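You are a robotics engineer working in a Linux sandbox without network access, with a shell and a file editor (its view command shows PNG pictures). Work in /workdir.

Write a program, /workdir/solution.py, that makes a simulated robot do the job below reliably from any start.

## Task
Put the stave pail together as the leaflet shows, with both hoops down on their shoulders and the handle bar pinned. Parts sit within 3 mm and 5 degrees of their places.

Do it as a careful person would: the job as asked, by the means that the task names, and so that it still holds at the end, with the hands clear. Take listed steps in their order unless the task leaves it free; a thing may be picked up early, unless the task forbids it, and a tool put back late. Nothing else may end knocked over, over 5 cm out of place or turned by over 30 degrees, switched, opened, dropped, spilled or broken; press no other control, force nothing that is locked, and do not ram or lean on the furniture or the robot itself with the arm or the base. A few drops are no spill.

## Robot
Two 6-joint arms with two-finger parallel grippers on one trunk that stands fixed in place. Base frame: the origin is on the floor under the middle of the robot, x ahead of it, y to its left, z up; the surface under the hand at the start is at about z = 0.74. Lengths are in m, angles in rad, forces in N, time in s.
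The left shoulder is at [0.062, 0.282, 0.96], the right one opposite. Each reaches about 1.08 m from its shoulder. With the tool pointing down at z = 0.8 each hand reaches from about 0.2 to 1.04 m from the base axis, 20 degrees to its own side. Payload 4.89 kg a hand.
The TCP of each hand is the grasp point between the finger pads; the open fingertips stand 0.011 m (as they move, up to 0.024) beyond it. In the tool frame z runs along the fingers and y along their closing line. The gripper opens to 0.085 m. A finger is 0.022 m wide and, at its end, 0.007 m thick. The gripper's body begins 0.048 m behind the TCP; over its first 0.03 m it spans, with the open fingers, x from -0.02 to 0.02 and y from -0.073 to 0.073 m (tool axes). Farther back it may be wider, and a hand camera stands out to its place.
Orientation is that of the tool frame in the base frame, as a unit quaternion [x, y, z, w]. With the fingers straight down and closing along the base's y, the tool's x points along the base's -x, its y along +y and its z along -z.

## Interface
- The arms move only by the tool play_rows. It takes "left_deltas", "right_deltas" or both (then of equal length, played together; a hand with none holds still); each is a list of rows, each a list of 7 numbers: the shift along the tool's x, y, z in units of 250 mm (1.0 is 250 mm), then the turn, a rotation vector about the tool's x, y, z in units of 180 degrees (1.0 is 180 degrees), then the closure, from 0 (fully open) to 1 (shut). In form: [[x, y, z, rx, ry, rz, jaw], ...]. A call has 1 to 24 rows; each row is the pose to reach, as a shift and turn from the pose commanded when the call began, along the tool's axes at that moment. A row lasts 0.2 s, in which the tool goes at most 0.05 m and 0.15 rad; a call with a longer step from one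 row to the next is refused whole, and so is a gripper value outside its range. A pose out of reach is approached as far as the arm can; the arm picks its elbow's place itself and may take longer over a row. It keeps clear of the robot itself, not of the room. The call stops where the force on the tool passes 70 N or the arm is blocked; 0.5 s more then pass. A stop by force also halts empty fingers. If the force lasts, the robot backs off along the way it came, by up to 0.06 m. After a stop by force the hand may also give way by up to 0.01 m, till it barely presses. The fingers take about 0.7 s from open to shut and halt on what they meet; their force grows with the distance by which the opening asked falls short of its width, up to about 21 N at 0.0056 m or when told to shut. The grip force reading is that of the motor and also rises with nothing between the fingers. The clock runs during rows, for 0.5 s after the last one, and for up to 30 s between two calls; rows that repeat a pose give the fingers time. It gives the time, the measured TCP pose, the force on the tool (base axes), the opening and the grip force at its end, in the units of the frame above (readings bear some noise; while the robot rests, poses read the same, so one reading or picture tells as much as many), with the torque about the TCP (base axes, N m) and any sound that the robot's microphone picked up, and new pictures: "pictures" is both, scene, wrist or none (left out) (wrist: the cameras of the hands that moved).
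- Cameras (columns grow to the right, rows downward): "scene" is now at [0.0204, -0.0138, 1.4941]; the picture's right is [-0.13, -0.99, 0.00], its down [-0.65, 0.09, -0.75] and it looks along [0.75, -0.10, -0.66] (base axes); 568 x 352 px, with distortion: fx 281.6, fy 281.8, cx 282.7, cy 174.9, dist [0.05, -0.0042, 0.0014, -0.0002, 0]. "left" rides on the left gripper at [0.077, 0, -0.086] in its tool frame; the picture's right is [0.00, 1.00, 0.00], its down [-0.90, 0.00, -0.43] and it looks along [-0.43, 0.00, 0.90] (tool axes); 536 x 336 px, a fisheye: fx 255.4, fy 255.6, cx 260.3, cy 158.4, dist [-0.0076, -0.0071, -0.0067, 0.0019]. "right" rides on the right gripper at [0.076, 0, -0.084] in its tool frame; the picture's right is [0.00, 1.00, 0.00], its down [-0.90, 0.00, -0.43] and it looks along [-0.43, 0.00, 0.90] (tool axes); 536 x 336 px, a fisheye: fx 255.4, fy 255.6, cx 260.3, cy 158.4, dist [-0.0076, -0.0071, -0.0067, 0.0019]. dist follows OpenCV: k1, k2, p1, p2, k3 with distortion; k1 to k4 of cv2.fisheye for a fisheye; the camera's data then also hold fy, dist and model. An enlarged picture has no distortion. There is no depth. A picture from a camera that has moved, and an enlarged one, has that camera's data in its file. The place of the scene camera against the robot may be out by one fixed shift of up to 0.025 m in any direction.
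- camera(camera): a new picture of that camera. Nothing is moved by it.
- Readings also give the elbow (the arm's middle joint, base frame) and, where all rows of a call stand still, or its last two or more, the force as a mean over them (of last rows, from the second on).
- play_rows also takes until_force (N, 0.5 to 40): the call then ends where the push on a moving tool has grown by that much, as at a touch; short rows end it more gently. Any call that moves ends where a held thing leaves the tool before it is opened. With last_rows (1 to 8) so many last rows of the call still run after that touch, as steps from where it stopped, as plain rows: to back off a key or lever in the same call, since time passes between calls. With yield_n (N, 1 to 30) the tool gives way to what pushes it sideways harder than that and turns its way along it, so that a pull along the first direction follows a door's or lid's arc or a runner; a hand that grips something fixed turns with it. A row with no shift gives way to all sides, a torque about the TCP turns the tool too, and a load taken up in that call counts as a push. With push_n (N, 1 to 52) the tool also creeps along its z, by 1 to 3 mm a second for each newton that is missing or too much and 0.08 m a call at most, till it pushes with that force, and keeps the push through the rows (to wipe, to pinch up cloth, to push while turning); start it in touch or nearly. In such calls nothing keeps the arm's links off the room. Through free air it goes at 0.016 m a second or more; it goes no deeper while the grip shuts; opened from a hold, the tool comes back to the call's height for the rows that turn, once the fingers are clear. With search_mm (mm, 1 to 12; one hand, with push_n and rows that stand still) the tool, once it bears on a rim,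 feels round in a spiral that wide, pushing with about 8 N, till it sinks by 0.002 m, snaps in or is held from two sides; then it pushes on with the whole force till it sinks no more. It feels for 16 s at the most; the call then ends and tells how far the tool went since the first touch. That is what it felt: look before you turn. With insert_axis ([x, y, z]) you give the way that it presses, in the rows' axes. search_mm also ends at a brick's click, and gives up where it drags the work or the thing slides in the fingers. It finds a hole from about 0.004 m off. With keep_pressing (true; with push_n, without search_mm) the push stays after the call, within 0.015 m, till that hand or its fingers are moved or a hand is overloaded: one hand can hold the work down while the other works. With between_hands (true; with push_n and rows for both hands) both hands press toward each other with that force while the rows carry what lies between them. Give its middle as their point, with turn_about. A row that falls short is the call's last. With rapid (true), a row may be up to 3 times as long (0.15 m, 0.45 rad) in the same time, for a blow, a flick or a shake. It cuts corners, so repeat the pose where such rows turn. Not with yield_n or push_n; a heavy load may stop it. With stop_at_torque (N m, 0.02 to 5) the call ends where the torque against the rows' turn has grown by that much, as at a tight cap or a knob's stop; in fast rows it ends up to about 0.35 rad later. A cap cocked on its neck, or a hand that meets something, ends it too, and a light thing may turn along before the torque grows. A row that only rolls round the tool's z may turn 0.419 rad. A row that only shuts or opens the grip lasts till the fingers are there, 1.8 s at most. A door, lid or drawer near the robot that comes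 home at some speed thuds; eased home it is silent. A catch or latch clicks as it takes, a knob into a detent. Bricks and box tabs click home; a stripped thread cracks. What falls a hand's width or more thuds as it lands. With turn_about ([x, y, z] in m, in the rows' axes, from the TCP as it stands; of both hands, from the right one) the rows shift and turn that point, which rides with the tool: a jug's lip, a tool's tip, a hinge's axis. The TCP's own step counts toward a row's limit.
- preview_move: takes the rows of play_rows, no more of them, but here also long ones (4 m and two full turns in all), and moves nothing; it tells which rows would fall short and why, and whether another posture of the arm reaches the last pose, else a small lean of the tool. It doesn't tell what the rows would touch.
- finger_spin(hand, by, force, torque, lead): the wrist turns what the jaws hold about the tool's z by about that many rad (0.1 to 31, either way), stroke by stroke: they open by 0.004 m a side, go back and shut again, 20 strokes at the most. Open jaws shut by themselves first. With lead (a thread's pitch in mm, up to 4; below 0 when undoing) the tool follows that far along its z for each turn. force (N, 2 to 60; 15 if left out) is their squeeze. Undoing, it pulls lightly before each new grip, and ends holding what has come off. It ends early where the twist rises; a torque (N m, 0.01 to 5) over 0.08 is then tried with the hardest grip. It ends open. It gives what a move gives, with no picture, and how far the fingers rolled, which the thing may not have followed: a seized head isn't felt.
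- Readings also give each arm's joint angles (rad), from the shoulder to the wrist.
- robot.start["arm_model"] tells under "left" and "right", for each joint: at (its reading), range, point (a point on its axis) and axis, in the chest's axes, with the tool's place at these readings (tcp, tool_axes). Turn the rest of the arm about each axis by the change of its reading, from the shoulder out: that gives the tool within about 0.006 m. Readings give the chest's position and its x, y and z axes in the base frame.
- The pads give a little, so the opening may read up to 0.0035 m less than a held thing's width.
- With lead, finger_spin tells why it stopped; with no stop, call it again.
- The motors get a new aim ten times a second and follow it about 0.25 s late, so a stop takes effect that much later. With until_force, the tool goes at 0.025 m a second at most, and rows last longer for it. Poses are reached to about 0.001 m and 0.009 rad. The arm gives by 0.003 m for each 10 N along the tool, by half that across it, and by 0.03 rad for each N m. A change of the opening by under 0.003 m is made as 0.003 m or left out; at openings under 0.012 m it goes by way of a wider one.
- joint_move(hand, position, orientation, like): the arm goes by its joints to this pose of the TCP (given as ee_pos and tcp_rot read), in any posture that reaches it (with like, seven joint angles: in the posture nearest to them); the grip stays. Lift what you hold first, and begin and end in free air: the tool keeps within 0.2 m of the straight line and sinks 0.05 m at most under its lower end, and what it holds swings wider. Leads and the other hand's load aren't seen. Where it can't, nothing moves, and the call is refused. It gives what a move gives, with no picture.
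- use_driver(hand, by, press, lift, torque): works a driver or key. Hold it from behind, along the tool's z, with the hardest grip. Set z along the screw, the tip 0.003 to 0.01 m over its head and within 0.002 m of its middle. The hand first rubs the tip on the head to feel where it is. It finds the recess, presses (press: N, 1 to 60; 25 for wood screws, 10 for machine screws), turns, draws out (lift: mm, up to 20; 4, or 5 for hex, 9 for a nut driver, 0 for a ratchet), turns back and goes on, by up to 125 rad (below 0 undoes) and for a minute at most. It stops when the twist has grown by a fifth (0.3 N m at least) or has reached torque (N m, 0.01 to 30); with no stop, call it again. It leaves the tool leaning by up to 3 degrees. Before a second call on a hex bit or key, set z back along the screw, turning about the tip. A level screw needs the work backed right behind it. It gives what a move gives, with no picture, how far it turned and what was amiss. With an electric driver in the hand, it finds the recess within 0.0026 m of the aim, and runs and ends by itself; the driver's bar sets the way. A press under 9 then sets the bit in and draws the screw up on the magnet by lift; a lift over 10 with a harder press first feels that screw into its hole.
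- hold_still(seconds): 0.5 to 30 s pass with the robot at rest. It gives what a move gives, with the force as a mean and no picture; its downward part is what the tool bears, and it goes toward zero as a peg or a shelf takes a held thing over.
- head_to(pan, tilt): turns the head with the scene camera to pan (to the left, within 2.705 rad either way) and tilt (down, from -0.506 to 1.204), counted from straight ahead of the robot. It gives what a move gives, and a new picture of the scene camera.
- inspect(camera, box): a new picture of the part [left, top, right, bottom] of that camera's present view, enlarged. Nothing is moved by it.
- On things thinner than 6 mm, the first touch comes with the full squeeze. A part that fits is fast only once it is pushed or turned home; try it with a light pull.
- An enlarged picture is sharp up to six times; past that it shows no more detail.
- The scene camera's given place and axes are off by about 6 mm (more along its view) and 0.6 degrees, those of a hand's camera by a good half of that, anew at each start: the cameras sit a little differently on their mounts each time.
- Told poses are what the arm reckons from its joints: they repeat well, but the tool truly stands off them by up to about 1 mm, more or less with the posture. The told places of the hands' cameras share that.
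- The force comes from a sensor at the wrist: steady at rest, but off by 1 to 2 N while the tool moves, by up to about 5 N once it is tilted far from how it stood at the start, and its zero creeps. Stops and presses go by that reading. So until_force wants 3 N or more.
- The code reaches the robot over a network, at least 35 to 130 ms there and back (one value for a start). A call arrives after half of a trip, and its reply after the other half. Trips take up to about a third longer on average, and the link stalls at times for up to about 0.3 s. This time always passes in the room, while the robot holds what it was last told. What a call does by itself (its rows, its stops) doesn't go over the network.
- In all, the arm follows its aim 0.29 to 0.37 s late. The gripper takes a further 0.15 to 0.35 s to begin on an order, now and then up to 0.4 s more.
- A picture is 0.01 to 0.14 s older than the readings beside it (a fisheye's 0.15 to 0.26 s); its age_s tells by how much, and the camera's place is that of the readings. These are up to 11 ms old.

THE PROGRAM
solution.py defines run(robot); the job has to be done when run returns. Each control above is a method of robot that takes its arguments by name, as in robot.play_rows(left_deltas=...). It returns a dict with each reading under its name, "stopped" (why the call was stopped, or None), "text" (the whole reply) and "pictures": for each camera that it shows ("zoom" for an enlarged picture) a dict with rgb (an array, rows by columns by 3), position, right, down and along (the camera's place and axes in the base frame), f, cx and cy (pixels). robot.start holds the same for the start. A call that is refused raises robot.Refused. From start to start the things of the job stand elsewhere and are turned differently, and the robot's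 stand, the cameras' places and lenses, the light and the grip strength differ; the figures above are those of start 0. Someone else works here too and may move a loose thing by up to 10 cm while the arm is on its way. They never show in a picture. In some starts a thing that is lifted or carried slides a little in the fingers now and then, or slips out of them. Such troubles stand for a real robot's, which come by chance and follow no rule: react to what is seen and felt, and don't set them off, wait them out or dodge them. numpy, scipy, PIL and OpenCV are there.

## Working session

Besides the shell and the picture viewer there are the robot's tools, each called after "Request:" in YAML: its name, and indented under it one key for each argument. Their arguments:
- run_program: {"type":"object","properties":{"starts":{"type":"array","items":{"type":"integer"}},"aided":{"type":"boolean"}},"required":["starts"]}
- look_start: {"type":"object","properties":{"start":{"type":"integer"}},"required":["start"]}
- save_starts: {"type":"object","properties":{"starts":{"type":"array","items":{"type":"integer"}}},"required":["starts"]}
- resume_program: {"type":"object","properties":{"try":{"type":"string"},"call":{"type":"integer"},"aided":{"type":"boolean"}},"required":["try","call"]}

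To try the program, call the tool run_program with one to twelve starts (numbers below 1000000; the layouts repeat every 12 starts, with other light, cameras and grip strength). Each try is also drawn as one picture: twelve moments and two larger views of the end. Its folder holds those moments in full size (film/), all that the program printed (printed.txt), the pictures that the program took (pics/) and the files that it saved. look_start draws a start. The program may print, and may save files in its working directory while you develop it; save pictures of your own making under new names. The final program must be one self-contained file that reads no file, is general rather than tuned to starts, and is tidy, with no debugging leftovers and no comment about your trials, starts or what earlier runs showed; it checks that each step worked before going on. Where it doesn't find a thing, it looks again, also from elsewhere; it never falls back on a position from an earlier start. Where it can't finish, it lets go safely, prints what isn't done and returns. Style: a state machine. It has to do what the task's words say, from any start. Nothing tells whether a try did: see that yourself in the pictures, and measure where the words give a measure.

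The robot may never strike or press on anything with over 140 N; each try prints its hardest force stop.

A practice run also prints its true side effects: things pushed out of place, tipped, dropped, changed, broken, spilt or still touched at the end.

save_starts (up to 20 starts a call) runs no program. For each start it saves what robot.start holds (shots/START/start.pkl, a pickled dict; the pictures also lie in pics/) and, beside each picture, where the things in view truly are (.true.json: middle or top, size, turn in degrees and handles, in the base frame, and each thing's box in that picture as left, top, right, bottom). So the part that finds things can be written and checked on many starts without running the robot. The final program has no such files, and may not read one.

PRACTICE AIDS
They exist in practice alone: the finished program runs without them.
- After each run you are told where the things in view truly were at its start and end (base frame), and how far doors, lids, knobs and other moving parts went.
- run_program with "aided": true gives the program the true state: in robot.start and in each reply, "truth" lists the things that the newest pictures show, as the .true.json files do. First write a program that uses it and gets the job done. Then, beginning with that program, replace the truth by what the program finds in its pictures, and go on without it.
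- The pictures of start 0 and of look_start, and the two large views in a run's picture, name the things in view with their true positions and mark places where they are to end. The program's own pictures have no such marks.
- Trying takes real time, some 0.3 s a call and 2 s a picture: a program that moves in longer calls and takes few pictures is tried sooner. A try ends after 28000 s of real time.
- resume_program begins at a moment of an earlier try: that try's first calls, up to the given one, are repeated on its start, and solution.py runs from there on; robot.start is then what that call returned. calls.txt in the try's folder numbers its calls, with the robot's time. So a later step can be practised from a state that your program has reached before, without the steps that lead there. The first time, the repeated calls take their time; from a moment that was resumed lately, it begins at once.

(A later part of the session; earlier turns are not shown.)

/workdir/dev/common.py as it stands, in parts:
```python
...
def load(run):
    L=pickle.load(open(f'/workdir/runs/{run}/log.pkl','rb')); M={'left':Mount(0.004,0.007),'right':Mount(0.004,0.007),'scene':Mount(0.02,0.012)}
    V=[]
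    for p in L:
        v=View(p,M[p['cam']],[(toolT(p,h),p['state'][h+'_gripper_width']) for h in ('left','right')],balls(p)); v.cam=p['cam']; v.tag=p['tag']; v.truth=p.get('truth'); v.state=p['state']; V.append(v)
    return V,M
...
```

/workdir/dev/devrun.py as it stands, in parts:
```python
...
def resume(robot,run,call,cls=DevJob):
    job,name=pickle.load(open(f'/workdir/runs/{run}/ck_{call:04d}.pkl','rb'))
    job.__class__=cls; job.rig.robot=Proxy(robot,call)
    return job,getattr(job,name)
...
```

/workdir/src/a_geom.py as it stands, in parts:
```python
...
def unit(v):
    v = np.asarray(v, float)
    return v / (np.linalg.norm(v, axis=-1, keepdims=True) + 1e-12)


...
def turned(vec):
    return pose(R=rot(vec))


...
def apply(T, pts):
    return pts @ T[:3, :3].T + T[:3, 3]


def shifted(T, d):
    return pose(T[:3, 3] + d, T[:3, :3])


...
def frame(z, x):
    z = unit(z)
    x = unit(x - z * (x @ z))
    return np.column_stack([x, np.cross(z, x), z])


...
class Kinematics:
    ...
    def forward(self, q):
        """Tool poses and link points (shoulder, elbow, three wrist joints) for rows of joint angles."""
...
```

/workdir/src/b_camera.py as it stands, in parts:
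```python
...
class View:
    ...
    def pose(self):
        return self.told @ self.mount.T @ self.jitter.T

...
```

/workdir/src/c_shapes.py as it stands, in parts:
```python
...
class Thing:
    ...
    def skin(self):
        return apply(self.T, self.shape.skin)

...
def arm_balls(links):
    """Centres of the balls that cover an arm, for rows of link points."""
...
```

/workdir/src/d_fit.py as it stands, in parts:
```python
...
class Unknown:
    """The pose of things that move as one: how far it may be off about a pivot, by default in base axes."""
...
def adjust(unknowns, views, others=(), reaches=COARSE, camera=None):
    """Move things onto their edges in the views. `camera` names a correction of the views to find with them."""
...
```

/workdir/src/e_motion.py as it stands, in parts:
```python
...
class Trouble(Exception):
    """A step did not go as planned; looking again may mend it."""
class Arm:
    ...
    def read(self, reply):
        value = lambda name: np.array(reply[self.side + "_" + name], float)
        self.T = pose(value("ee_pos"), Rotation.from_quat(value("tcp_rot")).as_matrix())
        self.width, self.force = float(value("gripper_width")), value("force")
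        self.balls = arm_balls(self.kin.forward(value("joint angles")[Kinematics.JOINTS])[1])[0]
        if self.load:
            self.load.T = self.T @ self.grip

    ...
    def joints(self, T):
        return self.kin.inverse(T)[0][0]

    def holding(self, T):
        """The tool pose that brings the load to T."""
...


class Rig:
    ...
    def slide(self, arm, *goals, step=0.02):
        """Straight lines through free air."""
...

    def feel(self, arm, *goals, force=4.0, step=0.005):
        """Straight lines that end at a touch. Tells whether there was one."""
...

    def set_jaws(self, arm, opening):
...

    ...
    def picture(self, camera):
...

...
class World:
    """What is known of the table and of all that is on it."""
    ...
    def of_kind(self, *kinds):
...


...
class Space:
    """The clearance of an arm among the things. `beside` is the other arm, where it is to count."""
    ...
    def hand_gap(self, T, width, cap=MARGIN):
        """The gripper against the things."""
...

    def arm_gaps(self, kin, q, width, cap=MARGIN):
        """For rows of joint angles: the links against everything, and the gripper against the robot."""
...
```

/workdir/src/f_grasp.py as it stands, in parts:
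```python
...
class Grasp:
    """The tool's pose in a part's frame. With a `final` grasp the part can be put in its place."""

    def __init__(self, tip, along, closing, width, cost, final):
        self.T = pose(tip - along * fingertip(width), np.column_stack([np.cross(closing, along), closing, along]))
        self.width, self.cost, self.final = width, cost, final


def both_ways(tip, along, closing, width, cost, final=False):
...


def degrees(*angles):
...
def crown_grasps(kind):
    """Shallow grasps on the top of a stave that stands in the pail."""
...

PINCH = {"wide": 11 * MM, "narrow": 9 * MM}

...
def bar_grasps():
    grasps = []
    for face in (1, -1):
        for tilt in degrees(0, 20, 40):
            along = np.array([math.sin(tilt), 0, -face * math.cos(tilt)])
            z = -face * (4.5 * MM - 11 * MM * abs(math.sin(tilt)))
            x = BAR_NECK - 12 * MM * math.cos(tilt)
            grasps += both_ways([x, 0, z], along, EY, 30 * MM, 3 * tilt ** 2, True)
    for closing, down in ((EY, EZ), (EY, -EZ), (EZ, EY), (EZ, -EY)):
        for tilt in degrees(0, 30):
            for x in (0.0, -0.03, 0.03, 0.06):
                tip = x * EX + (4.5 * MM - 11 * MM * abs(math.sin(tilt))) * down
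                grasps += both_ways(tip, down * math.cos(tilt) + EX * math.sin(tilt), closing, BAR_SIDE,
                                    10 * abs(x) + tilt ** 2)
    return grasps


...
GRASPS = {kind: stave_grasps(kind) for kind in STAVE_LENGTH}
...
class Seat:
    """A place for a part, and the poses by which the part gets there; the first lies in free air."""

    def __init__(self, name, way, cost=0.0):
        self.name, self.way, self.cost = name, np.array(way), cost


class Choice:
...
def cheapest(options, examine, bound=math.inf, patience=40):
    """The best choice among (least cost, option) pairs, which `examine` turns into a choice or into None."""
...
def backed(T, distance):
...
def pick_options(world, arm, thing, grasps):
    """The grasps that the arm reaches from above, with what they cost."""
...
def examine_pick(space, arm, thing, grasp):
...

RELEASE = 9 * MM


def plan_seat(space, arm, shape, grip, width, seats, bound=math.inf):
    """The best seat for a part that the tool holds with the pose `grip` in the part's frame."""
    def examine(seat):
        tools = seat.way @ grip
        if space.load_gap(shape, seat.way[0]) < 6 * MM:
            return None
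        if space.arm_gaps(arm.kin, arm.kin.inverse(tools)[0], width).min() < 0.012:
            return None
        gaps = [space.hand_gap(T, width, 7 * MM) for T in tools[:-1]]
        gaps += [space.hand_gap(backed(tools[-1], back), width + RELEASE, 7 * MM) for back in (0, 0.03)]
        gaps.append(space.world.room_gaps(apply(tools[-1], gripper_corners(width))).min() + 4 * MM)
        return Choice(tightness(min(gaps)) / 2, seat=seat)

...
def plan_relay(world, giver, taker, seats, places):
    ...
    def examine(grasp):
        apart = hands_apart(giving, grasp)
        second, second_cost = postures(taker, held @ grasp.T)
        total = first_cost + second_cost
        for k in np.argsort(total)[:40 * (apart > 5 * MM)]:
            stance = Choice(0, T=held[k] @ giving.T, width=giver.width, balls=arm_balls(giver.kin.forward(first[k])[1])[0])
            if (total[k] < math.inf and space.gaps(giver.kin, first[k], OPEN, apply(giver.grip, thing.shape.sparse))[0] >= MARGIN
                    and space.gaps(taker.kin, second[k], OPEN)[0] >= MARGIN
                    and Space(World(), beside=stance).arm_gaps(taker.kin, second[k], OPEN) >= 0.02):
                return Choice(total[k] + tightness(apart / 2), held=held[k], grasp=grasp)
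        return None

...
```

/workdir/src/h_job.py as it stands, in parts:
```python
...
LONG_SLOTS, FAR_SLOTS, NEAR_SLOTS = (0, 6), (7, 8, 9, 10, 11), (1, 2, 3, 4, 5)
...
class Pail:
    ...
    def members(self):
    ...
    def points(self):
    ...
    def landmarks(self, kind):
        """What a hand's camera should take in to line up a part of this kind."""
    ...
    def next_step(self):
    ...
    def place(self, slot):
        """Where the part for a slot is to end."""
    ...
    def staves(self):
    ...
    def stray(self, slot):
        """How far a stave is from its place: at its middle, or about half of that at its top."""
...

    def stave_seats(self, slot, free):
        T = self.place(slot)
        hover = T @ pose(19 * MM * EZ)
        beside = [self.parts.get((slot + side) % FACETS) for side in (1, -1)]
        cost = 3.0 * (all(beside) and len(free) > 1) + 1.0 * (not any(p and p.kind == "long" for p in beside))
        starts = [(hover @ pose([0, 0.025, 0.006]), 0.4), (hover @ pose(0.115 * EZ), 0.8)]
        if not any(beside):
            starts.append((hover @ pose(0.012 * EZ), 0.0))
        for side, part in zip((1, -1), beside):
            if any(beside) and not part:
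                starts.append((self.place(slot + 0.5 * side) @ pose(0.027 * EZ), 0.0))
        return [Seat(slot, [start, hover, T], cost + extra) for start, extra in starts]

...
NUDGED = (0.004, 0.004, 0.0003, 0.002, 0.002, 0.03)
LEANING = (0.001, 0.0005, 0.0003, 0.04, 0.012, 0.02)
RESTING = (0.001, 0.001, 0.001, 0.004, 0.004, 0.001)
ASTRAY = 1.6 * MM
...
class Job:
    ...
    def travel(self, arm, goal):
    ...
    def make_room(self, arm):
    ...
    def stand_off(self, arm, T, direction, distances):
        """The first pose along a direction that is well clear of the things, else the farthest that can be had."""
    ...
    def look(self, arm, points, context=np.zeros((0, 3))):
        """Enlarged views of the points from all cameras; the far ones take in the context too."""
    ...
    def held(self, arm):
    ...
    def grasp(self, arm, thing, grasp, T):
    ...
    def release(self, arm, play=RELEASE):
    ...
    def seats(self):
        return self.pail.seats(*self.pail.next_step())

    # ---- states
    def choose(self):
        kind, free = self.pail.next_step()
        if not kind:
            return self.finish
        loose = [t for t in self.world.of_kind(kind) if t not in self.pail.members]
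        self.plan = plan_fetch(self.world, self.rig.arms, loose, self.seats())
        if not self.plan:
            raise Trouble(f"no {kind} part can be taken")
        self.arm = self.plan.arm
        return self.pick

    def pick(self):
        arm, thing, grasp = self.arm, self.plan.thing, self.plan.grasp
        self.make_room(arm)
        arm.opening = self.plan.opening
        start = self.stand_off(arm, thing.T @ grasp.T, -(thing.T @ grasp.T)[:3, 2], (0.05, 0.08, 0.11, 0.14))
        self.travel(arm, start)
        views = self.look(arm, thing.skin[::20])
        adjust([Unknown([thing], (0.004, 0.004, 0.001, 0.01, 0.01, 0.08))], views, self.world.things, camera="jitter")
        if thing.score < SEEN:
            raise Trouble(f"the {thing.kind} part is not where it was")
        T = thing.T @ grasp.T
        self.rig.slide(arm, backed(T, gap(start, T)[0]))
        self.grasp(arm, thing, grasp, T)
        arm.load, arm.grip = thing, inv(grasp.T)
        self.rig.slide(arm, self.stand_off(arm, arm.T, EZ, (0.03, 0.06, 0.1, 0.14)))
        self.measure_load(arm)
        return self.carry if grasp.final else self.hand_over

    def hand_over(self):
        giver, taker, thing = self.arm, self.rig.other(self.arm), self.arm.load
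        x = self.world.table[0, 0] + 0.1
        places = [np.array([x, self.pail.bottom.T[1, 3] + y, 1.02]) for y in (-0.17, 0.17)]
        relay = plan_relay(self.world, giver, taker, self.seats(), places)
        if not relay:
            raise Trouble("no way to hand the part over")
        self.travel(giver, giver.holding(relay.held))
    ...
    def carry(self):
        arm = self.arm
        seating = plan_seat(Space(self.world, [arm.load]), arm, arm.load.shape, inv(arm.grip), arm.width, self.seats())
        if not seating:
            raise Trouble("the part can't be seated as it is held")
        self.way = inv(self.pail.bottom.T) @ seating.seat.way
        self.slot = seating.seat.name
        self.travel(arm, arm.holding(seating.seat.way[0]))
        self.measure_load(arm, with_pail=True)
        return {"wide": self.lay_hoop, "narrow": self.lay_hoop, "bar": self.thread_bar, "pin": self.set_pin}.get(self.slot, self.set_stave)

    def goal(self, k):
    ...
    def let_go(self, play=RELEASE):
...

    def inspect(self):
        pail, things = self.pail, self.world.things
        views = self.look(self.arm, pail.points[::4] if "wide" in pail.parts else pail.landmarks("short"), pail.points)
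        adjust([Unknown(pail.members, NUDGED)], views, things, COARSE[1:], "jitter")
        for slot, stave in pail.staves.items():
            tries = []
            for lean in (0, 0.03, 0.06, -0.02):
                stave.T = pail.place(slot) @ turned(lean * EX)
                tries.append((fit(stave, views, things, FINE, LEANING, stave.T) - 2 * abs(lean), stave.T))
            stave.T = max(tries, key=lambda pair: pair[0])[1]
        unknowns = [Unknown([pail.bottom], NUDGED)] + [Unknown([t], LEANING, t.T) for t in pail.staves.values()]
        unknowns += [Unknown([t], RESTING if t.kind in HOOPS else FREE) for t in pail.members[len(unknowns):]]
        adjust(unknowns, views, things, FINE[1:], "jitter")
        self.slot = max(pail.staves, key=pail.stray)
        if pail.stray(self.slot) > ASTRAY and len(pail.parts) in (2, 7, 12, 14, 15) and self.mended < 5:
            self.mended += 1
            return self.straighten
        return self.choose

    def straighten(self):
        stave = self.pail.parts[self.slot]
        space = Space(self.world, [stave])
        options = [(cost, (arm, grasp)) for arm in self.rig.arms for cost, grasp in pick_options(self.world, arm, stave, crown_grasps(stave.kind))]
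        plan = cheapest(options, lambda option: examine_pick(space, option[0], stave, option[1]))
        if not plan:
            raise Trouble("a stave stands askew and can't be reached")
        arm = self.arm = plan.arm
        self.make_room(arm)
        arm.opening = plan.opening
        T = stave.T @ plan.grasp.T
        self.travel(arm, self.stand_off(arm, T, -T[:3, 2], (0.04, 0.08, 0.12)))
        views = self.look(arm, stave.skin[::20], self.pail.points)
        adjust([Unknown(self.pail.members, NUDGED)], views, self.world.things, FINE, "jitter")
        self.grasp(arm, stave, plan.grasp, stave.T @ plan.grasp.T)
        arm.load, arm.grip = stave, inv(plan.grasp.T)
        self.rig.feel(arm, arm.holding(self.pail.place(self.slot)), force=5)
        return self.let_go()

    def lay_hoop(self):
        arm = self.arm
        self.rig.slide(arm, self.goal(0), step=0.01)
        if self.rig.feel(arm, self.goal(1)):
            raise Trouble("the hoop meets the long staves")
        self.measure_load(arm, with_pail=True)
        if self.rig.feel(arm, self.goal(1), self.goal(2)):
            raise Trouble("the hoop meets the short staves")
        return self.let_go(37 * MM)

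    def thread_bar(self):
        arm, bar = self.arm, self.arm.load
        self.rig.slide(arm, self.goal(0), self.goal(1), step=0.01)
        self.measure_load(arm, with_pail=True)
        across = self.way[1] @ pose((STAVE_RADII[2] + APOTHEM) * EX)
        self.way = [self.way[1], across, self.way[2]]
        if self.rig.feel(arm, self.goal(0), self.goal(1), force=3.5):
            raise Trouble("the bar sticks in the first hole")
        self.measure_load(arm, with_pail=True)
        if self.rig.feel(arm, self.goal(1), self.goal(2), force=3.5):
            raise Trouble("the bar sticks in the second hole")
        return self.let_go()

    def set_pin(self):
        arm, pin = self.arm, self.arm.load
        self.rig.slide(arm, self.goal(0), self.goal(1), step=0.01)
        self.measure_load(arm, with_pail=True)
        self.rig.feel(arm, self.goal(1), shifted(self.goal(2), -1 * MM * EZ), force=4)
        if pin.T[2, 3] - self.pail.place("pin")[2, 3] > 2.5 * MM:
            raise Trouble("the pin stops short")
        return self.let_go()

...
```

```bash
cd /workdir; dev/lg 024 50
```

```text
[324] t=0 cpu=0 lay_hoop 
   adj 329 3 views wide [ 0.1 -0.1  0.3 -1.  -1.7  0.1] s=0.65 v=312 | bottom [-0.1 -0.3 -0.  -0.4  1.  -2.1] s=0.70 v=174
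[332] t=446 cpu=0 inspect 
   adj 335 3 views bottom [ 0.4 -0.3 -0.2  2.1  0.5 -0.6] s=0.66 v=200
   adj 335 3 views bottom [-0.3  0.2 -0.2 -0.4  0.1  1.3] s=0.68 v=196 | long [-0.2 -0.2 -0.  -1.6  1.  -2.7] s=0.70 v=228 | long [-0.2 -0.   0.1  0.6  1.  -0.3] s=0.62 v=198
   stray {6: 1.7, 0: 0.9, 11: 0.8, 7: 1.4, 9: 0.8, 8: 0.9, 10: 0.8, 5: 0.4, 1: 0.8, 4: 0.5, 2: 1.1, 3: 0.9} {'wide': 0.69}
   truth [('pail', [0.689, 0.017, 0.754], 0), ('long', [0.691, 0.088, 0.843], 0), ('long', [0.688, -0.054, 0.843], 1), ('hand', [0.527, 0.04, 0.747], 0)]
[335] t=446 cpu=2 choose 
[335] t=446 cpu=5 pick right narrow [ 0.58  -0.296  0.746] final=True cost=0.9 along=[ 0.  0. -1.] open=22
   adj 340 3 views narrow [ 0.1 -0.2  0.4  0.4 -3.4 -1. ] s=0.84 v=275
   adj 348 3 views narrow [ -1.6   0.   -0.8 -24.3  -0.5  -3.1] s=0.90 v=220
[348] t=464 cpu=6 carry 
   adj 352 3 views narrow [ 0.3 -0.1 -0.7 -6.  -5.4  0.9] s=0.62 v=256 | bottom [ 0.3 -0.5  0.  -0.1 -0.4 -0. ] s=0.70 v=198
[352] t=468 cpu=7 lay_hoop 
   adj 357 3 views narrow [  0.5  -0.2  -0.    1.1 -38.9   1.6] s=0.60 v=230 | bottom [ 0.   0.1  0.1  1.8  0.3 -0.9] s=0.68 v=192
[360] t=479 cpu=7 inspect 
   adj 363 3 views bottom [0.1 0.2 0.1 0.2 0.7 0.1] s=0.69 v=196
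   adj 363 3 views bottom [-0.2  0.2 -0.2 -0.3 -0.1 -7.9] s=0.69 v=199 | long [-0.1 -0.1  0.  -0.9  0.6  1.1] s=0.63 v=136 | long [-0.2 -0.2  0.1 -2.6  0.8  1. ] s=0.67 v=162
   stray {6: 1.4, 0: 1.6, 11: 1.1, 7: 0.6, 9: 0.6, 8: 0.8, 10: 0.4, 5: 1.6, 1: 0.6, 4: 0.9, 2: 0.8, 3: 0.9} {'wide': 0.72, 'narrow': 0.68}
   truth [('pail', [0.689, 0.017, 0.754], 0), ('long', [0.691, 0.088, 0.843], 0), ('long', [0.688, -0.054, 0.843], 1), ('hand', [0.527, 0.04, 0.747], 0)]
[363] t=479 cpu=8 choose 
[363] t=479 cpu=9 pick left bar [0.528 0.04  0.747] final=True cost=0.3 along=[ 0.  0. -1.] open=50
   adj 368 3 views bar [-0.5 -0.7  0.2 -1.6  7.5 -0.9] s=0.84 v=352
   adj 376 3 views bar [-0.3 -0.3 -0.1 -5.2  2.5 -7.2] s=0.86 v=258
[376] t=498 cpu=9 carry 
   adj 380 3 views bar [-0.6  0.1 -0.1  2.3  0.7 -0.8] s=0.78 v=204 | bottom [ 0.5  1.4 -0.1 -1.3  1.2 -2.6] s=0.82 v=119
[380] t=502 cpu=10 thread_bar 
   adj 384 3 views bar [ 0.1  0.1  0.1  3.4 -0.1 -0.8] s=0.78 v=196 | bottom [-0.2 -0.2 -0.1 -0.7  0.9  1.1] s=0.82 v=120
   stop 385 stopped in row 13 (left hand): touch
Traceback (most recent call last):
e_motion.Trouble: the bar sticks in the first hole
```

```bash
cd /workdir; cat > solution.py <<'EOF'
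import sys
sys.path.insert(0,'/workdir/dev')
from devrun import *
def run(robot):
    job,state=resume(robot,'024_start10',363); s=job; rig=s.rig; R=rig.robot
    def snap(tag):
        rig.picture('scene')
        print(tag,s.arm.force,[round((t['centre'][1]-0.017)*1000) for t in R.truth if t['name'] in('long stave','wide hoop','narrow hoop')],[t['centre'][2] for t in R.truth if t['name'] in('long stave',)])
    stave=s.pail.parts[0]
    space = Space(s.world, [stave])
    options = [(cost, (arm, grasp)) for arm in rig.arms for cost, grasp in pick_options(s.world, arm, stave, crown_grasps(stave.kind))]
    plan = cheapest(options, lambda option: examine_pick(space, option[0], stave, option[1]))
    arm = s.arm = plan.arm; s.make_room(arm); arm.opening = 0.04; T = stave.T @ plan.grasp.T
    s.travel(arm, s.stand_off(arm, T, -T[:3, 2], (0.04, 0.08, 0.12))); snap('near')
    arm.grip=inv(plan.grasp.T); P=stave.T.copy()
    at=lambda lean: arm.holding(P@turned(lean*EX))
    rig.slide(arm,T)
    for lean in (0.03,0.05,0.08):
        rig.set_jaws(arm,0); snap('grasped')
        rig.slide(arm,at(lean),step=0.005); snap(lean)
        rig.set_jaws(arm,0.055); snap('open'); rig.slide(arm,at(0))
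    rig.set_jaws(arm,0); snap('grasped')
    for l in (-0.01,-0.02): rig.slide(arm,at(l),step=0.005); snap(l)
    rig.slide(arm,at(0)); 
    for up in (0.002,0.004,0): rig.slide(arm,shifted(at(0),up*EZ)); snap(f'up{up}')
    rig.set_jaws(arm,0.03); snap('open')
EOF
```

```text
(no output)
```

Request:
resume_program:
  try: "024_start10"
  call: 363
  aided: true

```text
start 10: the program ran to its end; ended at 520 s after 40 calls; force stops 0; side effects: none; picture: runs/025_start10/film.png
truly, at the start (base frame, m): pail bottom middle [0.689, 0.017, 0.754], turned -92.0 degrees; short stave middle [0.515, -0.171, 0.8], turned 173.0 degrees; short stave middle [0.846, -0.074, 0.8], turned 134.0 degrees; short stave middle [0.626, -0.144, 0.8], turned -139.0 degrees; long stave middle [0.891, -0.195, 0.755], turned -139.0 degrees; short stave middle [0.878, -0.003, 0.8], turned -44.0 degrees; short stave middle [0.831, -0.351, 0.8], turned -1.0 degrees; short stave middle [0.908, 0.351, 0.8], turned 24.0 degrees; short stave middle [0.858, 0.421, 0.8], turned 76.0 degrees; short stave middle [0.883, 0.294, 0.8], turned -20.0 degrees; long stave middle [0.874, 0.073, 0.829], turned 54.0 degrees; short stave middle [0.875, 0.186, 0.8], turned -102.0 degrees; short stave middle [0.813, 0.122, 0.8], turned 8.0 degrees; wide hoop middle [0.579, 0.304, 0.752], turned -4.0 degrees; narrow hoop middle [0.578, -0.296, 0.747], turned 176.0 degrees; handle bar middle [0.527, 0.04, 0.747], turned -112.0 degrees
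truly, at the end (base frame, m): pail bottom middle [0.689, 0.017, 0.754], turned -92.0 degrees; short stave middle [0.727, 0.078, 0.814], turned 149.0 degrees; short stave middle [0.654, 0.079, 0.814], turned -151.0 degrees; short stave middle [0.753, 0.051, 0.814], turned 119.0 degrees; long stave middle [0.692, 0.089, 0.843], turned 179.0 degrees; short stave middle [0.618, 0.018, 0.814], turned -92.0 degrees; short stave middle [0.725, -0.046, 0.814], turned 28.0 degrees; short stave middle [0.751, -0.02, 0.814], turned 58.0 degrees; short stave middle [0.627, -0.018, 0.814], turned -61.0 degrees; short stave middle [0.652, -0.045, 0.814], turned -31.0 degrees; long stave middle [0.688, -0.052, 0.843], turned -2.0 degrees; short stave middle [0.628, 0.054, 0.814], turned -122.0 degrees; short stave middle [0.761, 0.015, 0.814], turned 88.0 degrees; wide hoop middle [0.69, 0.016, 0.808], turned -3.0 degrees; narrow hoop middle [0.69, 0.017, 0.85], turned -104.0 degrees; handle bar middle [0.527, 0.04, 0.747], turned -112.0 degrees
near [-1.2 -0.9 -0.4] [71, -71, -1, -1] [0.843, 0.843]
grasped [-1.1 -0.6  0. ] [72, -70, -1, 0] [0.843, 0.843]
0.03 [-1.2 -0.6  0.6] [69, -71, -2, -2] [0.843, 0.843]
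open [-0.9 -1.2  0.6] [70, -70, -1, -1] [0.843, 0.843]
grasped [-1.8 -1.4  0.1] [72, -70, -1, 0] [0.843, 0.843]
0.05 [-1.  -0.9  0.5] [68, -72, -2, -2] [0.843, 0.843]
open [-1.2 -1.1  0.4] [69, -71, -1, -1] [0.843, 0.843]
grasped [-1.  -1.2 -0.5] [72, -69, -1, 1] [0.843, 0.843]
0.08 [-1.2 -0.2  2.6] [65, -71, -2, -1] [0.843, 0.843]
open [-1.  -0.7  1.1] [66, -70, -1, 0] [0.843, 0.843]
grasped [-1.6 -0.8  0.1] [72, -69, -1, 1] [0.843, 0.843]
-0.01 [-0.6 -1.7  0.1] [73, -69, 0, 2] [0.843, 0.843]
-0.02 [-0.4 -2.2  2.3] [74, -67, 0, 2] [0.843, 0.843]
up0.002 [-0.8 -1.3 -2.1] [72, -69, -1, 0] [0.844, 0.843]
up0.004 [-0.8 -0.5 -1.6] [72, -68, -1, 0] [0.848, 0.843]
up0 [-1.  -0.9 -1.2] [72, -68, 0, 0] [0.843, 0.843]
open [-1.1 -0.9 -0.4] [72, -69, -1, 0] [0.843, 0.843]
```

```bash
cd /workdir
python - <<'EOF'
p='src/f_grasp.py'; s=open(p).read()
s=s.replace('''PINCH = {"wide"''','''def brace_grasps():
    """Across the top of a long stave in the pail, clear of the bar and of a hand on the bar's head."""
    grasps = []
    for lean in degrees(20, 30, 45):
        along, across = np.array([[0, math.sin(lean), -math.cos(lean)], [0, math.cos(lean), math.sin(lean)]])
        corner = STAVE_LENGTH["long"] * EZ + np.array([0, 11, -18] if lean > 0 else [0, 18, -24]) * MM
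        grasps += both_ways(corner - 11 * MM * across, along, EX, 38 * MM, 0.0)
    return grasps


PINCH = {"wide"''')
s=s.replace('''        for tilt in degrees(0, 20, 40):
            along = np.array([math.sin(tilt), 0, -face * math.cos(tilt)])
            z = -face * (4.5 * MM - 11 * MM * abs(math.sin(tilt)))
            x = BAR_NECK - 12 * MM * math.cos(tilt)
            grasps += both_ways([x, 0, z], along, EY, 30 * MM, 3 * tilt ** 2, True)''','''        for tilt in np.radians([0, 10, 20, 30]):
            along = np.array([math.sin(tilt), 0, -face * math.cos(tilt)])
            z = -face * (4.7 * MM - 11 * MM * math.sin(tilt))
            x = BAR_NECK - 3.5 * MM - 11 * MM * math.cos(tilt)
            grasps += both_ways([x, 0, z], along, EY, 30 * MM, 5 * tilt ** 2, True)''')
s=s.replace('''    """A place for a part, and the poses by which the part gets there; the first lies in free air."""

    def __init__(self, name, way, cost=0.0):
        self.name, self.way, self.cost = name, np.array(way), cost
''','''    """A place for a part, the poses by which it gets there from free air, and how the other hand has to help."""

    def __init__(self, name, way, cost=0.0, helper=None):
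        self.name, self.way, self.cost, self.helper = name, np.array(way), cost, helper
''')
s=s.replace('''RELEASE = 9 * MM

''','''class Stance:
    """An arm imagined at a pose."""

    def __init__(self, arm, T, width):
        self.arm, self.T, self.width = arm, T, width
        self.balls = arm_balls(arm.kin.forward(arm.joints(T))[1])[0]
        self.space = Space(World(), beside=self)

    def leaves_room(self, arm, T, width, least=3 * MM):
        return (arm is not self.arm and self.space.arm_gaps(arm.kin, arm.joints(T), width)[0] > 0.015
                and self.space.hand_gap(T, width) > least and self.space.hand_gap(backed(T, 0.04), width) > 2 * least)


def plan_holds(world, arms, thing, grasps):
    """All ways to take hold of a thing where it stands, best first."""
    space, holds = Space(world, [thing]), []
    for arm in arms:
        for cost, grasp in pick_options(world, arm, thing, grasps):
            hold = examine_pick(space, arm, thing, grasp)
            if hold and hold.cost < math.inf:
                hold.cost += cost
                hold.stance = Stance(arm, thing.T @ grasp.T, grasp.width)
                holds.append(hold)
    return sorted(holds, key=lambda hold: hold.cost)


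RELEASE = 9 * MM

''')
s=s.replace('''        tools = seat.way @ grip
        if space.load_gap''','''        tools = seat.way @ grip
        if seat.helper and not all(seat.helper.stance.leaves_room(arm, T, width) for T in tools[::-1]):
            return None
        if space.load_gap''')
s=s.replace('''            stance = Choice(0, T=held[k] @ giving.T, width=giver.width, balls=arm_balls(giver.kin.forward(first[k])[1])[0])
''','')
s=s.replace('''                    and Space(World(), beside=stance).arm_gaps(taker.kin, second[k], OPEN) >= 0.02):''','''                    and Stance(giver, held[k] @ giving.T, giver.width).leaves_room(taker, held[k] @ grasp.T, grasp.width)):''')
s=s.replace('''    """The tool's pose in a part's frame.''','''    """The tool's pose in a part's frame.''')
open(p,'w').write(s)

p='src/h_job.py'; s=open(p).read()
s=s.replace('''        return self.pail.seats(*self.pail.next_step())
''','''        kind, free = self.pail.next_step()
        seats = self.pail.seats(kind, free)
        if kind == "bar":
            holds = plan_holds(self.world, self.rig.arms, self.pail.parts[0], brace_grasps())
            seats = [Seat(kind, seat.way, hold.cost, hold) for seat in seats for hold in holds]
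        return seats

    def take_hold(self, hold):
        """Grip a stave where it stands in the pail."""
        arm, stave = hold.arm, hold.thing
        arm.opening = hold.opening
        T = stave.T @ hold.grasp.T
        self.travel(arm, self.stand_off(arm, T, -T[:3, 2], (0.04, 0.08, 0.12)))
        self.measure_pail(self.look(arm, stave.skin[::20], self.pail.points))
        self.grasp(arm, stave, hold.grasp, stave.T @ hold.grasp.T)
        arm.load, arm.grip = stave, inv(hold.grasp.T)

    def set_upright(self, arm):
        slot = next(slot for slot, part in self.pail.parts.items() if part is arm.load)
        self.rig.feel(arm, arm.holding(self.pail.place(slot)), force=12)

    def measure_pail(self, views):
        """Find the pail, and then each of its parts by itself."""
        pail, things = self.pail, self.world.things
        adjust([Unknown(pail.members, NUDGED)], views, things, COARSE[1:], "jitter")
        for slot, stave in pail.staves.items():
            tries = []
            for lean in (0, 0.03, 0.06, 0.09, -0.02):
                stave.T = pail.place(slot) @ turned(lean * EX)
                tries.append((fit(stave, views, things, FINE, LEANING, stave.T) - 2 * abs(lean), stave.T))
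            stave.T = max(tries, key=lambda pair: pair[0])[1]
        unknowns = [Unknown([pail.bottom], NUDGED)] + [Unknown([t], LEANING, t.T) for t in pail.staves.values()]
        unknowns += [Unknown([t], RESTING if t.kind in HOOPS else FREE) for t in pail.members[len(unknowns):]]
        adjust(unknowns, views, things, FINE[1:], "jitter")
''')
a=s.index('    def inspect(self'); b=s.index('    def lay_hoop(')
s=s[:a]+'''    def inspect(self):
        pail = self.pail
        self.measure_pail(self.look(self.arm, pail.points[::4] if "wide" in pail.parts else pail.landmarks("short"), pail.points))
        self.slot = max(pail.staves, key=pail.stray)
        if pail.stray(self.slot) > ASTRAY and len(pail.parts) in (2, 7, 12, 13, 14, 15) and self.mended < 5:
            self.mended += 1
            return self.spread if self.slot in LONG_SLOTS and "wide" in pail.parts else self.straighten
        return self.choose

    def straighten(self):
        stave = self.pail.parts[self.slot]
        holds = plan_holds(self.world, self.rig.arms, stave, crown_grasps(stave.kind))
        if not holds:
            raise Trouble("a stave stands askew and can't be reached")
        self.arm = holds[0].arm
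        self.make_room(self.arm)
        self.take_hold(holds[0])
        self.set_upright(self.arm)
        return self.let_go()

    def spread(self):
        """Under the hoops one long stave follows the other, so both are set upright together."""
        holds = [plan_holds(self.world, self.rig.arms, self.pail.parts[slot], brace_grasps()) for slot in LONG_SLOTS]
        pairs = [(a, b) for a, b in itertools.product(*holds) if a.stance.leaves_room(b.arm, b.stance.T, OPEN, 0.012)]
        if not pairs:
            raise Trouble("the long staves lean and can't be reached")
        pair = min(pairs, key=lambda pair: pair[0].cost + pair[1].cost)
        self.make_room(pair[0].arm)
        for hold in pair:
            self.take_hold(hold)
        for arm in self.rig.arms:
            self.set_upright(arm)
        for arm in self.rig.arms:
            self.release(arm)
        return self.inspect

'''+s[b:]
a=s.index('    def thread_bar('); b=s.index('    def set_pin(')
s=s[:a]+'''    def thread_bar(self):
        arm, helper = self.arm, self.helper.arm
        self.take_hold(self.helper)
        self.set_upright(helper)
        self.rig.slide(arm, self.goal(0), self.goal(1), step=0.01)
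        stave = helper.load
        views = self.look(arm, np.vstack([arm.load.skin[::20], stave.skin[::40]]), self.pail.points)
        rest = [t for t in self.pail.members if t is not stave]
        adjust([self.held(arm), Unknown([stave], LEANING, stave.T), Unknown(rest, NUDGED)], views, self.world.things, FINE, "jitter")
        for hand in (arm, helper):
            hand.grip = inv(hand.T) @ hand.load.T
        way = [arm.holding(self.pail.bar_pose() @ inv(self.way[-1]) @ T) for T in self.way[1:]]
        self.rig.slide(arm, way[0], step=0.005)
        if self.rig.feel(arm, way[1], force=9) and gap(arm.T, way[1])[0] > 2 * MM:
            raise Trouble("the bar sticks")
        self.let_go()
        self.release(helper)
        return self.inspect

'''+s[b:]
s=s.replace('''        self.slot = seating.seat.name
''','''        self.slot, self.helper = seating.seat.name, seating.seat.helper
''')
s=s.replace('''    def stave_seats(self''','''    def bar_pose(self):
        """The bar's place, in line with the holes as they now stand."""
        T = self.place("bar")
        left, right = (apply(self.parts[slot].T, np.array([0, 5 * MM, EYE_Z])) for slot in LONG_SLOTS)
        along = unit(right - left)
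        return pose(left + along * (along @ (T[:3, 3] - left)), frame(along, T[:3, 2])[:, [2, 1, 0]] * [1, -1, 1])

    def stave_seats(self''')
s=s.replace("way = [arm.holding(self.pail.bar_pose() @ inv(self.way[-1]) @ T) for T in self.way[1:]]","lined_up = self.pail.bar_pose() @ inv(self.pail.place(\"bar\"))\n        way = [lined_up @ self.goal(k) for k in (1, 2)]")
open(p,'w').write(s)
EOF
cat > dev/t4.py <<'EOF'
from devrun import *
job,name=pickle.load(open('/workdir/runs/024_start10/ck_0363.pkl','rb'))
print(job.pail.bar_pose(),job.pail.place('bar'))
t=time.time(); seats=job.seats(); print(time.time()-t,[(s.helper.arm.side,s.helper.grasp.T[:3,2].round(2),s.helper.grasp.T[:3,0].round(2),round(s.cost,2)) for s in seats[:len(seats)//2]])
bar=job.world.of_kind('bar')[0]; space=Space(job.world,[bar])
for g in GRASPS['bar'][:8]:
    s=plan_seat(space,job.rig.arms[0],bar.shape,g.T,g.width,seats); print(g.T[:3,2].round(2),g.T[:3,0].round(2),s and (s.cost,s.seat.helper.grasp.T[:3,2].round(2),s.seat.helper.grasp.T[:3,0].round(2)))
print(time.time()-t)
EOF
cd dev; python t4.py
```

```text
[[-0.0185  0.9998  0.0072  0.6906]
 [-0.9998 -0.0184 -0.0035  0.011 ]
 [-0.0034 -0.0073  1.      0.9102]
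 [ 0.      0.      0.      1.    ]] [[-0.0287  0.9996  0.0072  0.6913]
 [-0.9996 -0.0287 -0.0021  0.011 ]
 [-0.0018 -0.0073  1.      0.9098]
 [ 0.      0.      0.      1.    ]]
0.15923213958740234 [('right', array([ 0.  ,  0.34, -0.94]), array([ 0.  , -0.94, -0.34]), np.float64(0.14)), ('left', array([ 0.  ,  0.34, -0.94]), array([-0.  ,  0.94,  0.34]), np.float64(0.14)), ('left', array([ 0.  , -0.34, -0.94]), array([ 0.  ,  0.94, -0.34]), np.float64(0.15)), ('left', array([ 0.  , -0.34, -0.94]), array([ 0.  , -0.94,  0.34]), np.float64(0.16)), ('left', array([ 0.  ,  0.34, -0.94]), array([ 0.  , -0.94, -0.34]), np.float64(0.17)), ('right', array([ 0.  ,  0.34, -0.94]), array([-0.  ,  0.94,  0.34]), np.float64(0.17)), ('left', array([ 0.  ,  0.5 , -0.87]), array([-0.  ,  0.87,  0.5 ]), np.float64(0.25)), ('right', array([ 0.  ,  0.5 , -0.87]), array([ 0.  , -0.87, -0.5 ]), np.float64(0.25)), ('left', array([ 0.  , -0.5 , -0.87]), array([ 0.  ,  0.87, -0.5 ]), np.float64(0.28)), ('right', array([ 0.  ,  0.5 , -0.87]), array([-0.  ,  0.87,  0.5 ]), np.float64(0.28)), ('left', array([ 0.  , -0.5 , -0.87]), array([ 0.  , -0.87,  0.5 ]), np.float64(0.29)), ('left', array([ 0.  ,  0.5 , -0.87]), array([ 0.  , -0.87, -0.5 ]), np.float64(0.29)), ('left', array([ 0.  ,  0.71, -0.71]), array([-0.  ,  0.71,  0.71]), np.float64(0.64)), ('right', array([ 0.  ,  0.71, -0.71]), array([-0.  ,  0.71,  0.71]), np.float64(0.77)), ('left', array([ 0.  , -0.71, -0.71]), array([ 0.  , -0.71,  0.71]), np.float64(0.78)), ('left', array([ 0.  , -0.71, -0.71]), array([ 0.  ,  0.71, -0.71]), np.float64(0.78))]
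[ 0.  0. -1.] [-1.  0.  0.] None
[ 0.  0. -1.] [ 1. -0.  0.] None
[ 0.17  0.   -0.98] [-0.98  0.   -0.17] None
[ 0.17  0.   -0.98] [ 0.98 -0.    0.17] None
[ 0.34  0.   -0.94] [-0.94  0.   -0.34] (np.float64(0.31993886597649723), array([ 0.  ,  0.5 , -0.87]), array([ 0.  , -0.87, -0.5 ]))
[ 0.34  0.   -0.94] [ 0.94 -0.    0.34] None
[ 0.5   0.   -0.87] [-0.87  0.   -0.5 ] (np.float64(0.22089518863618496), array([ 0.  ,  0.34, -0.94]), array([ 0.  , -0.94, -0.34]))
[ 0.5   0.   -0.87] [ 0.87 -0.    0.5 ] None
0.31104612350463867
```

```bash
cd /workdir; ls; wc -l src/* dev/*.py
```

```text
dev
pics
runs
shots
solution.py
src
start0
v
      0 src/__pycache__
    160 src/a_geom.py
     97 src/b_camera.py
    307 src/c_shapes.py
    251 src/d_fit.py
    305 src/e_motion.py
    330 src/f_grasp.py
    391 src/h_job.py
     31 dev/colstat.py
     40 dev/common.py
     68 dev/devrun.py
     61 dev/explore_lib.py
     32 dev/oracle10.py
     10 dev/raw.py
     22 dev/rect.py
     28 dev/regress.py
     14 dev/sheet.py
     21 dev/show.py
     16 dev/t1.py
     59 dev/t2.py
      9 dev/t3.py
      8 dev/t4.py
     21 dev/t5.py
   2281 total
```

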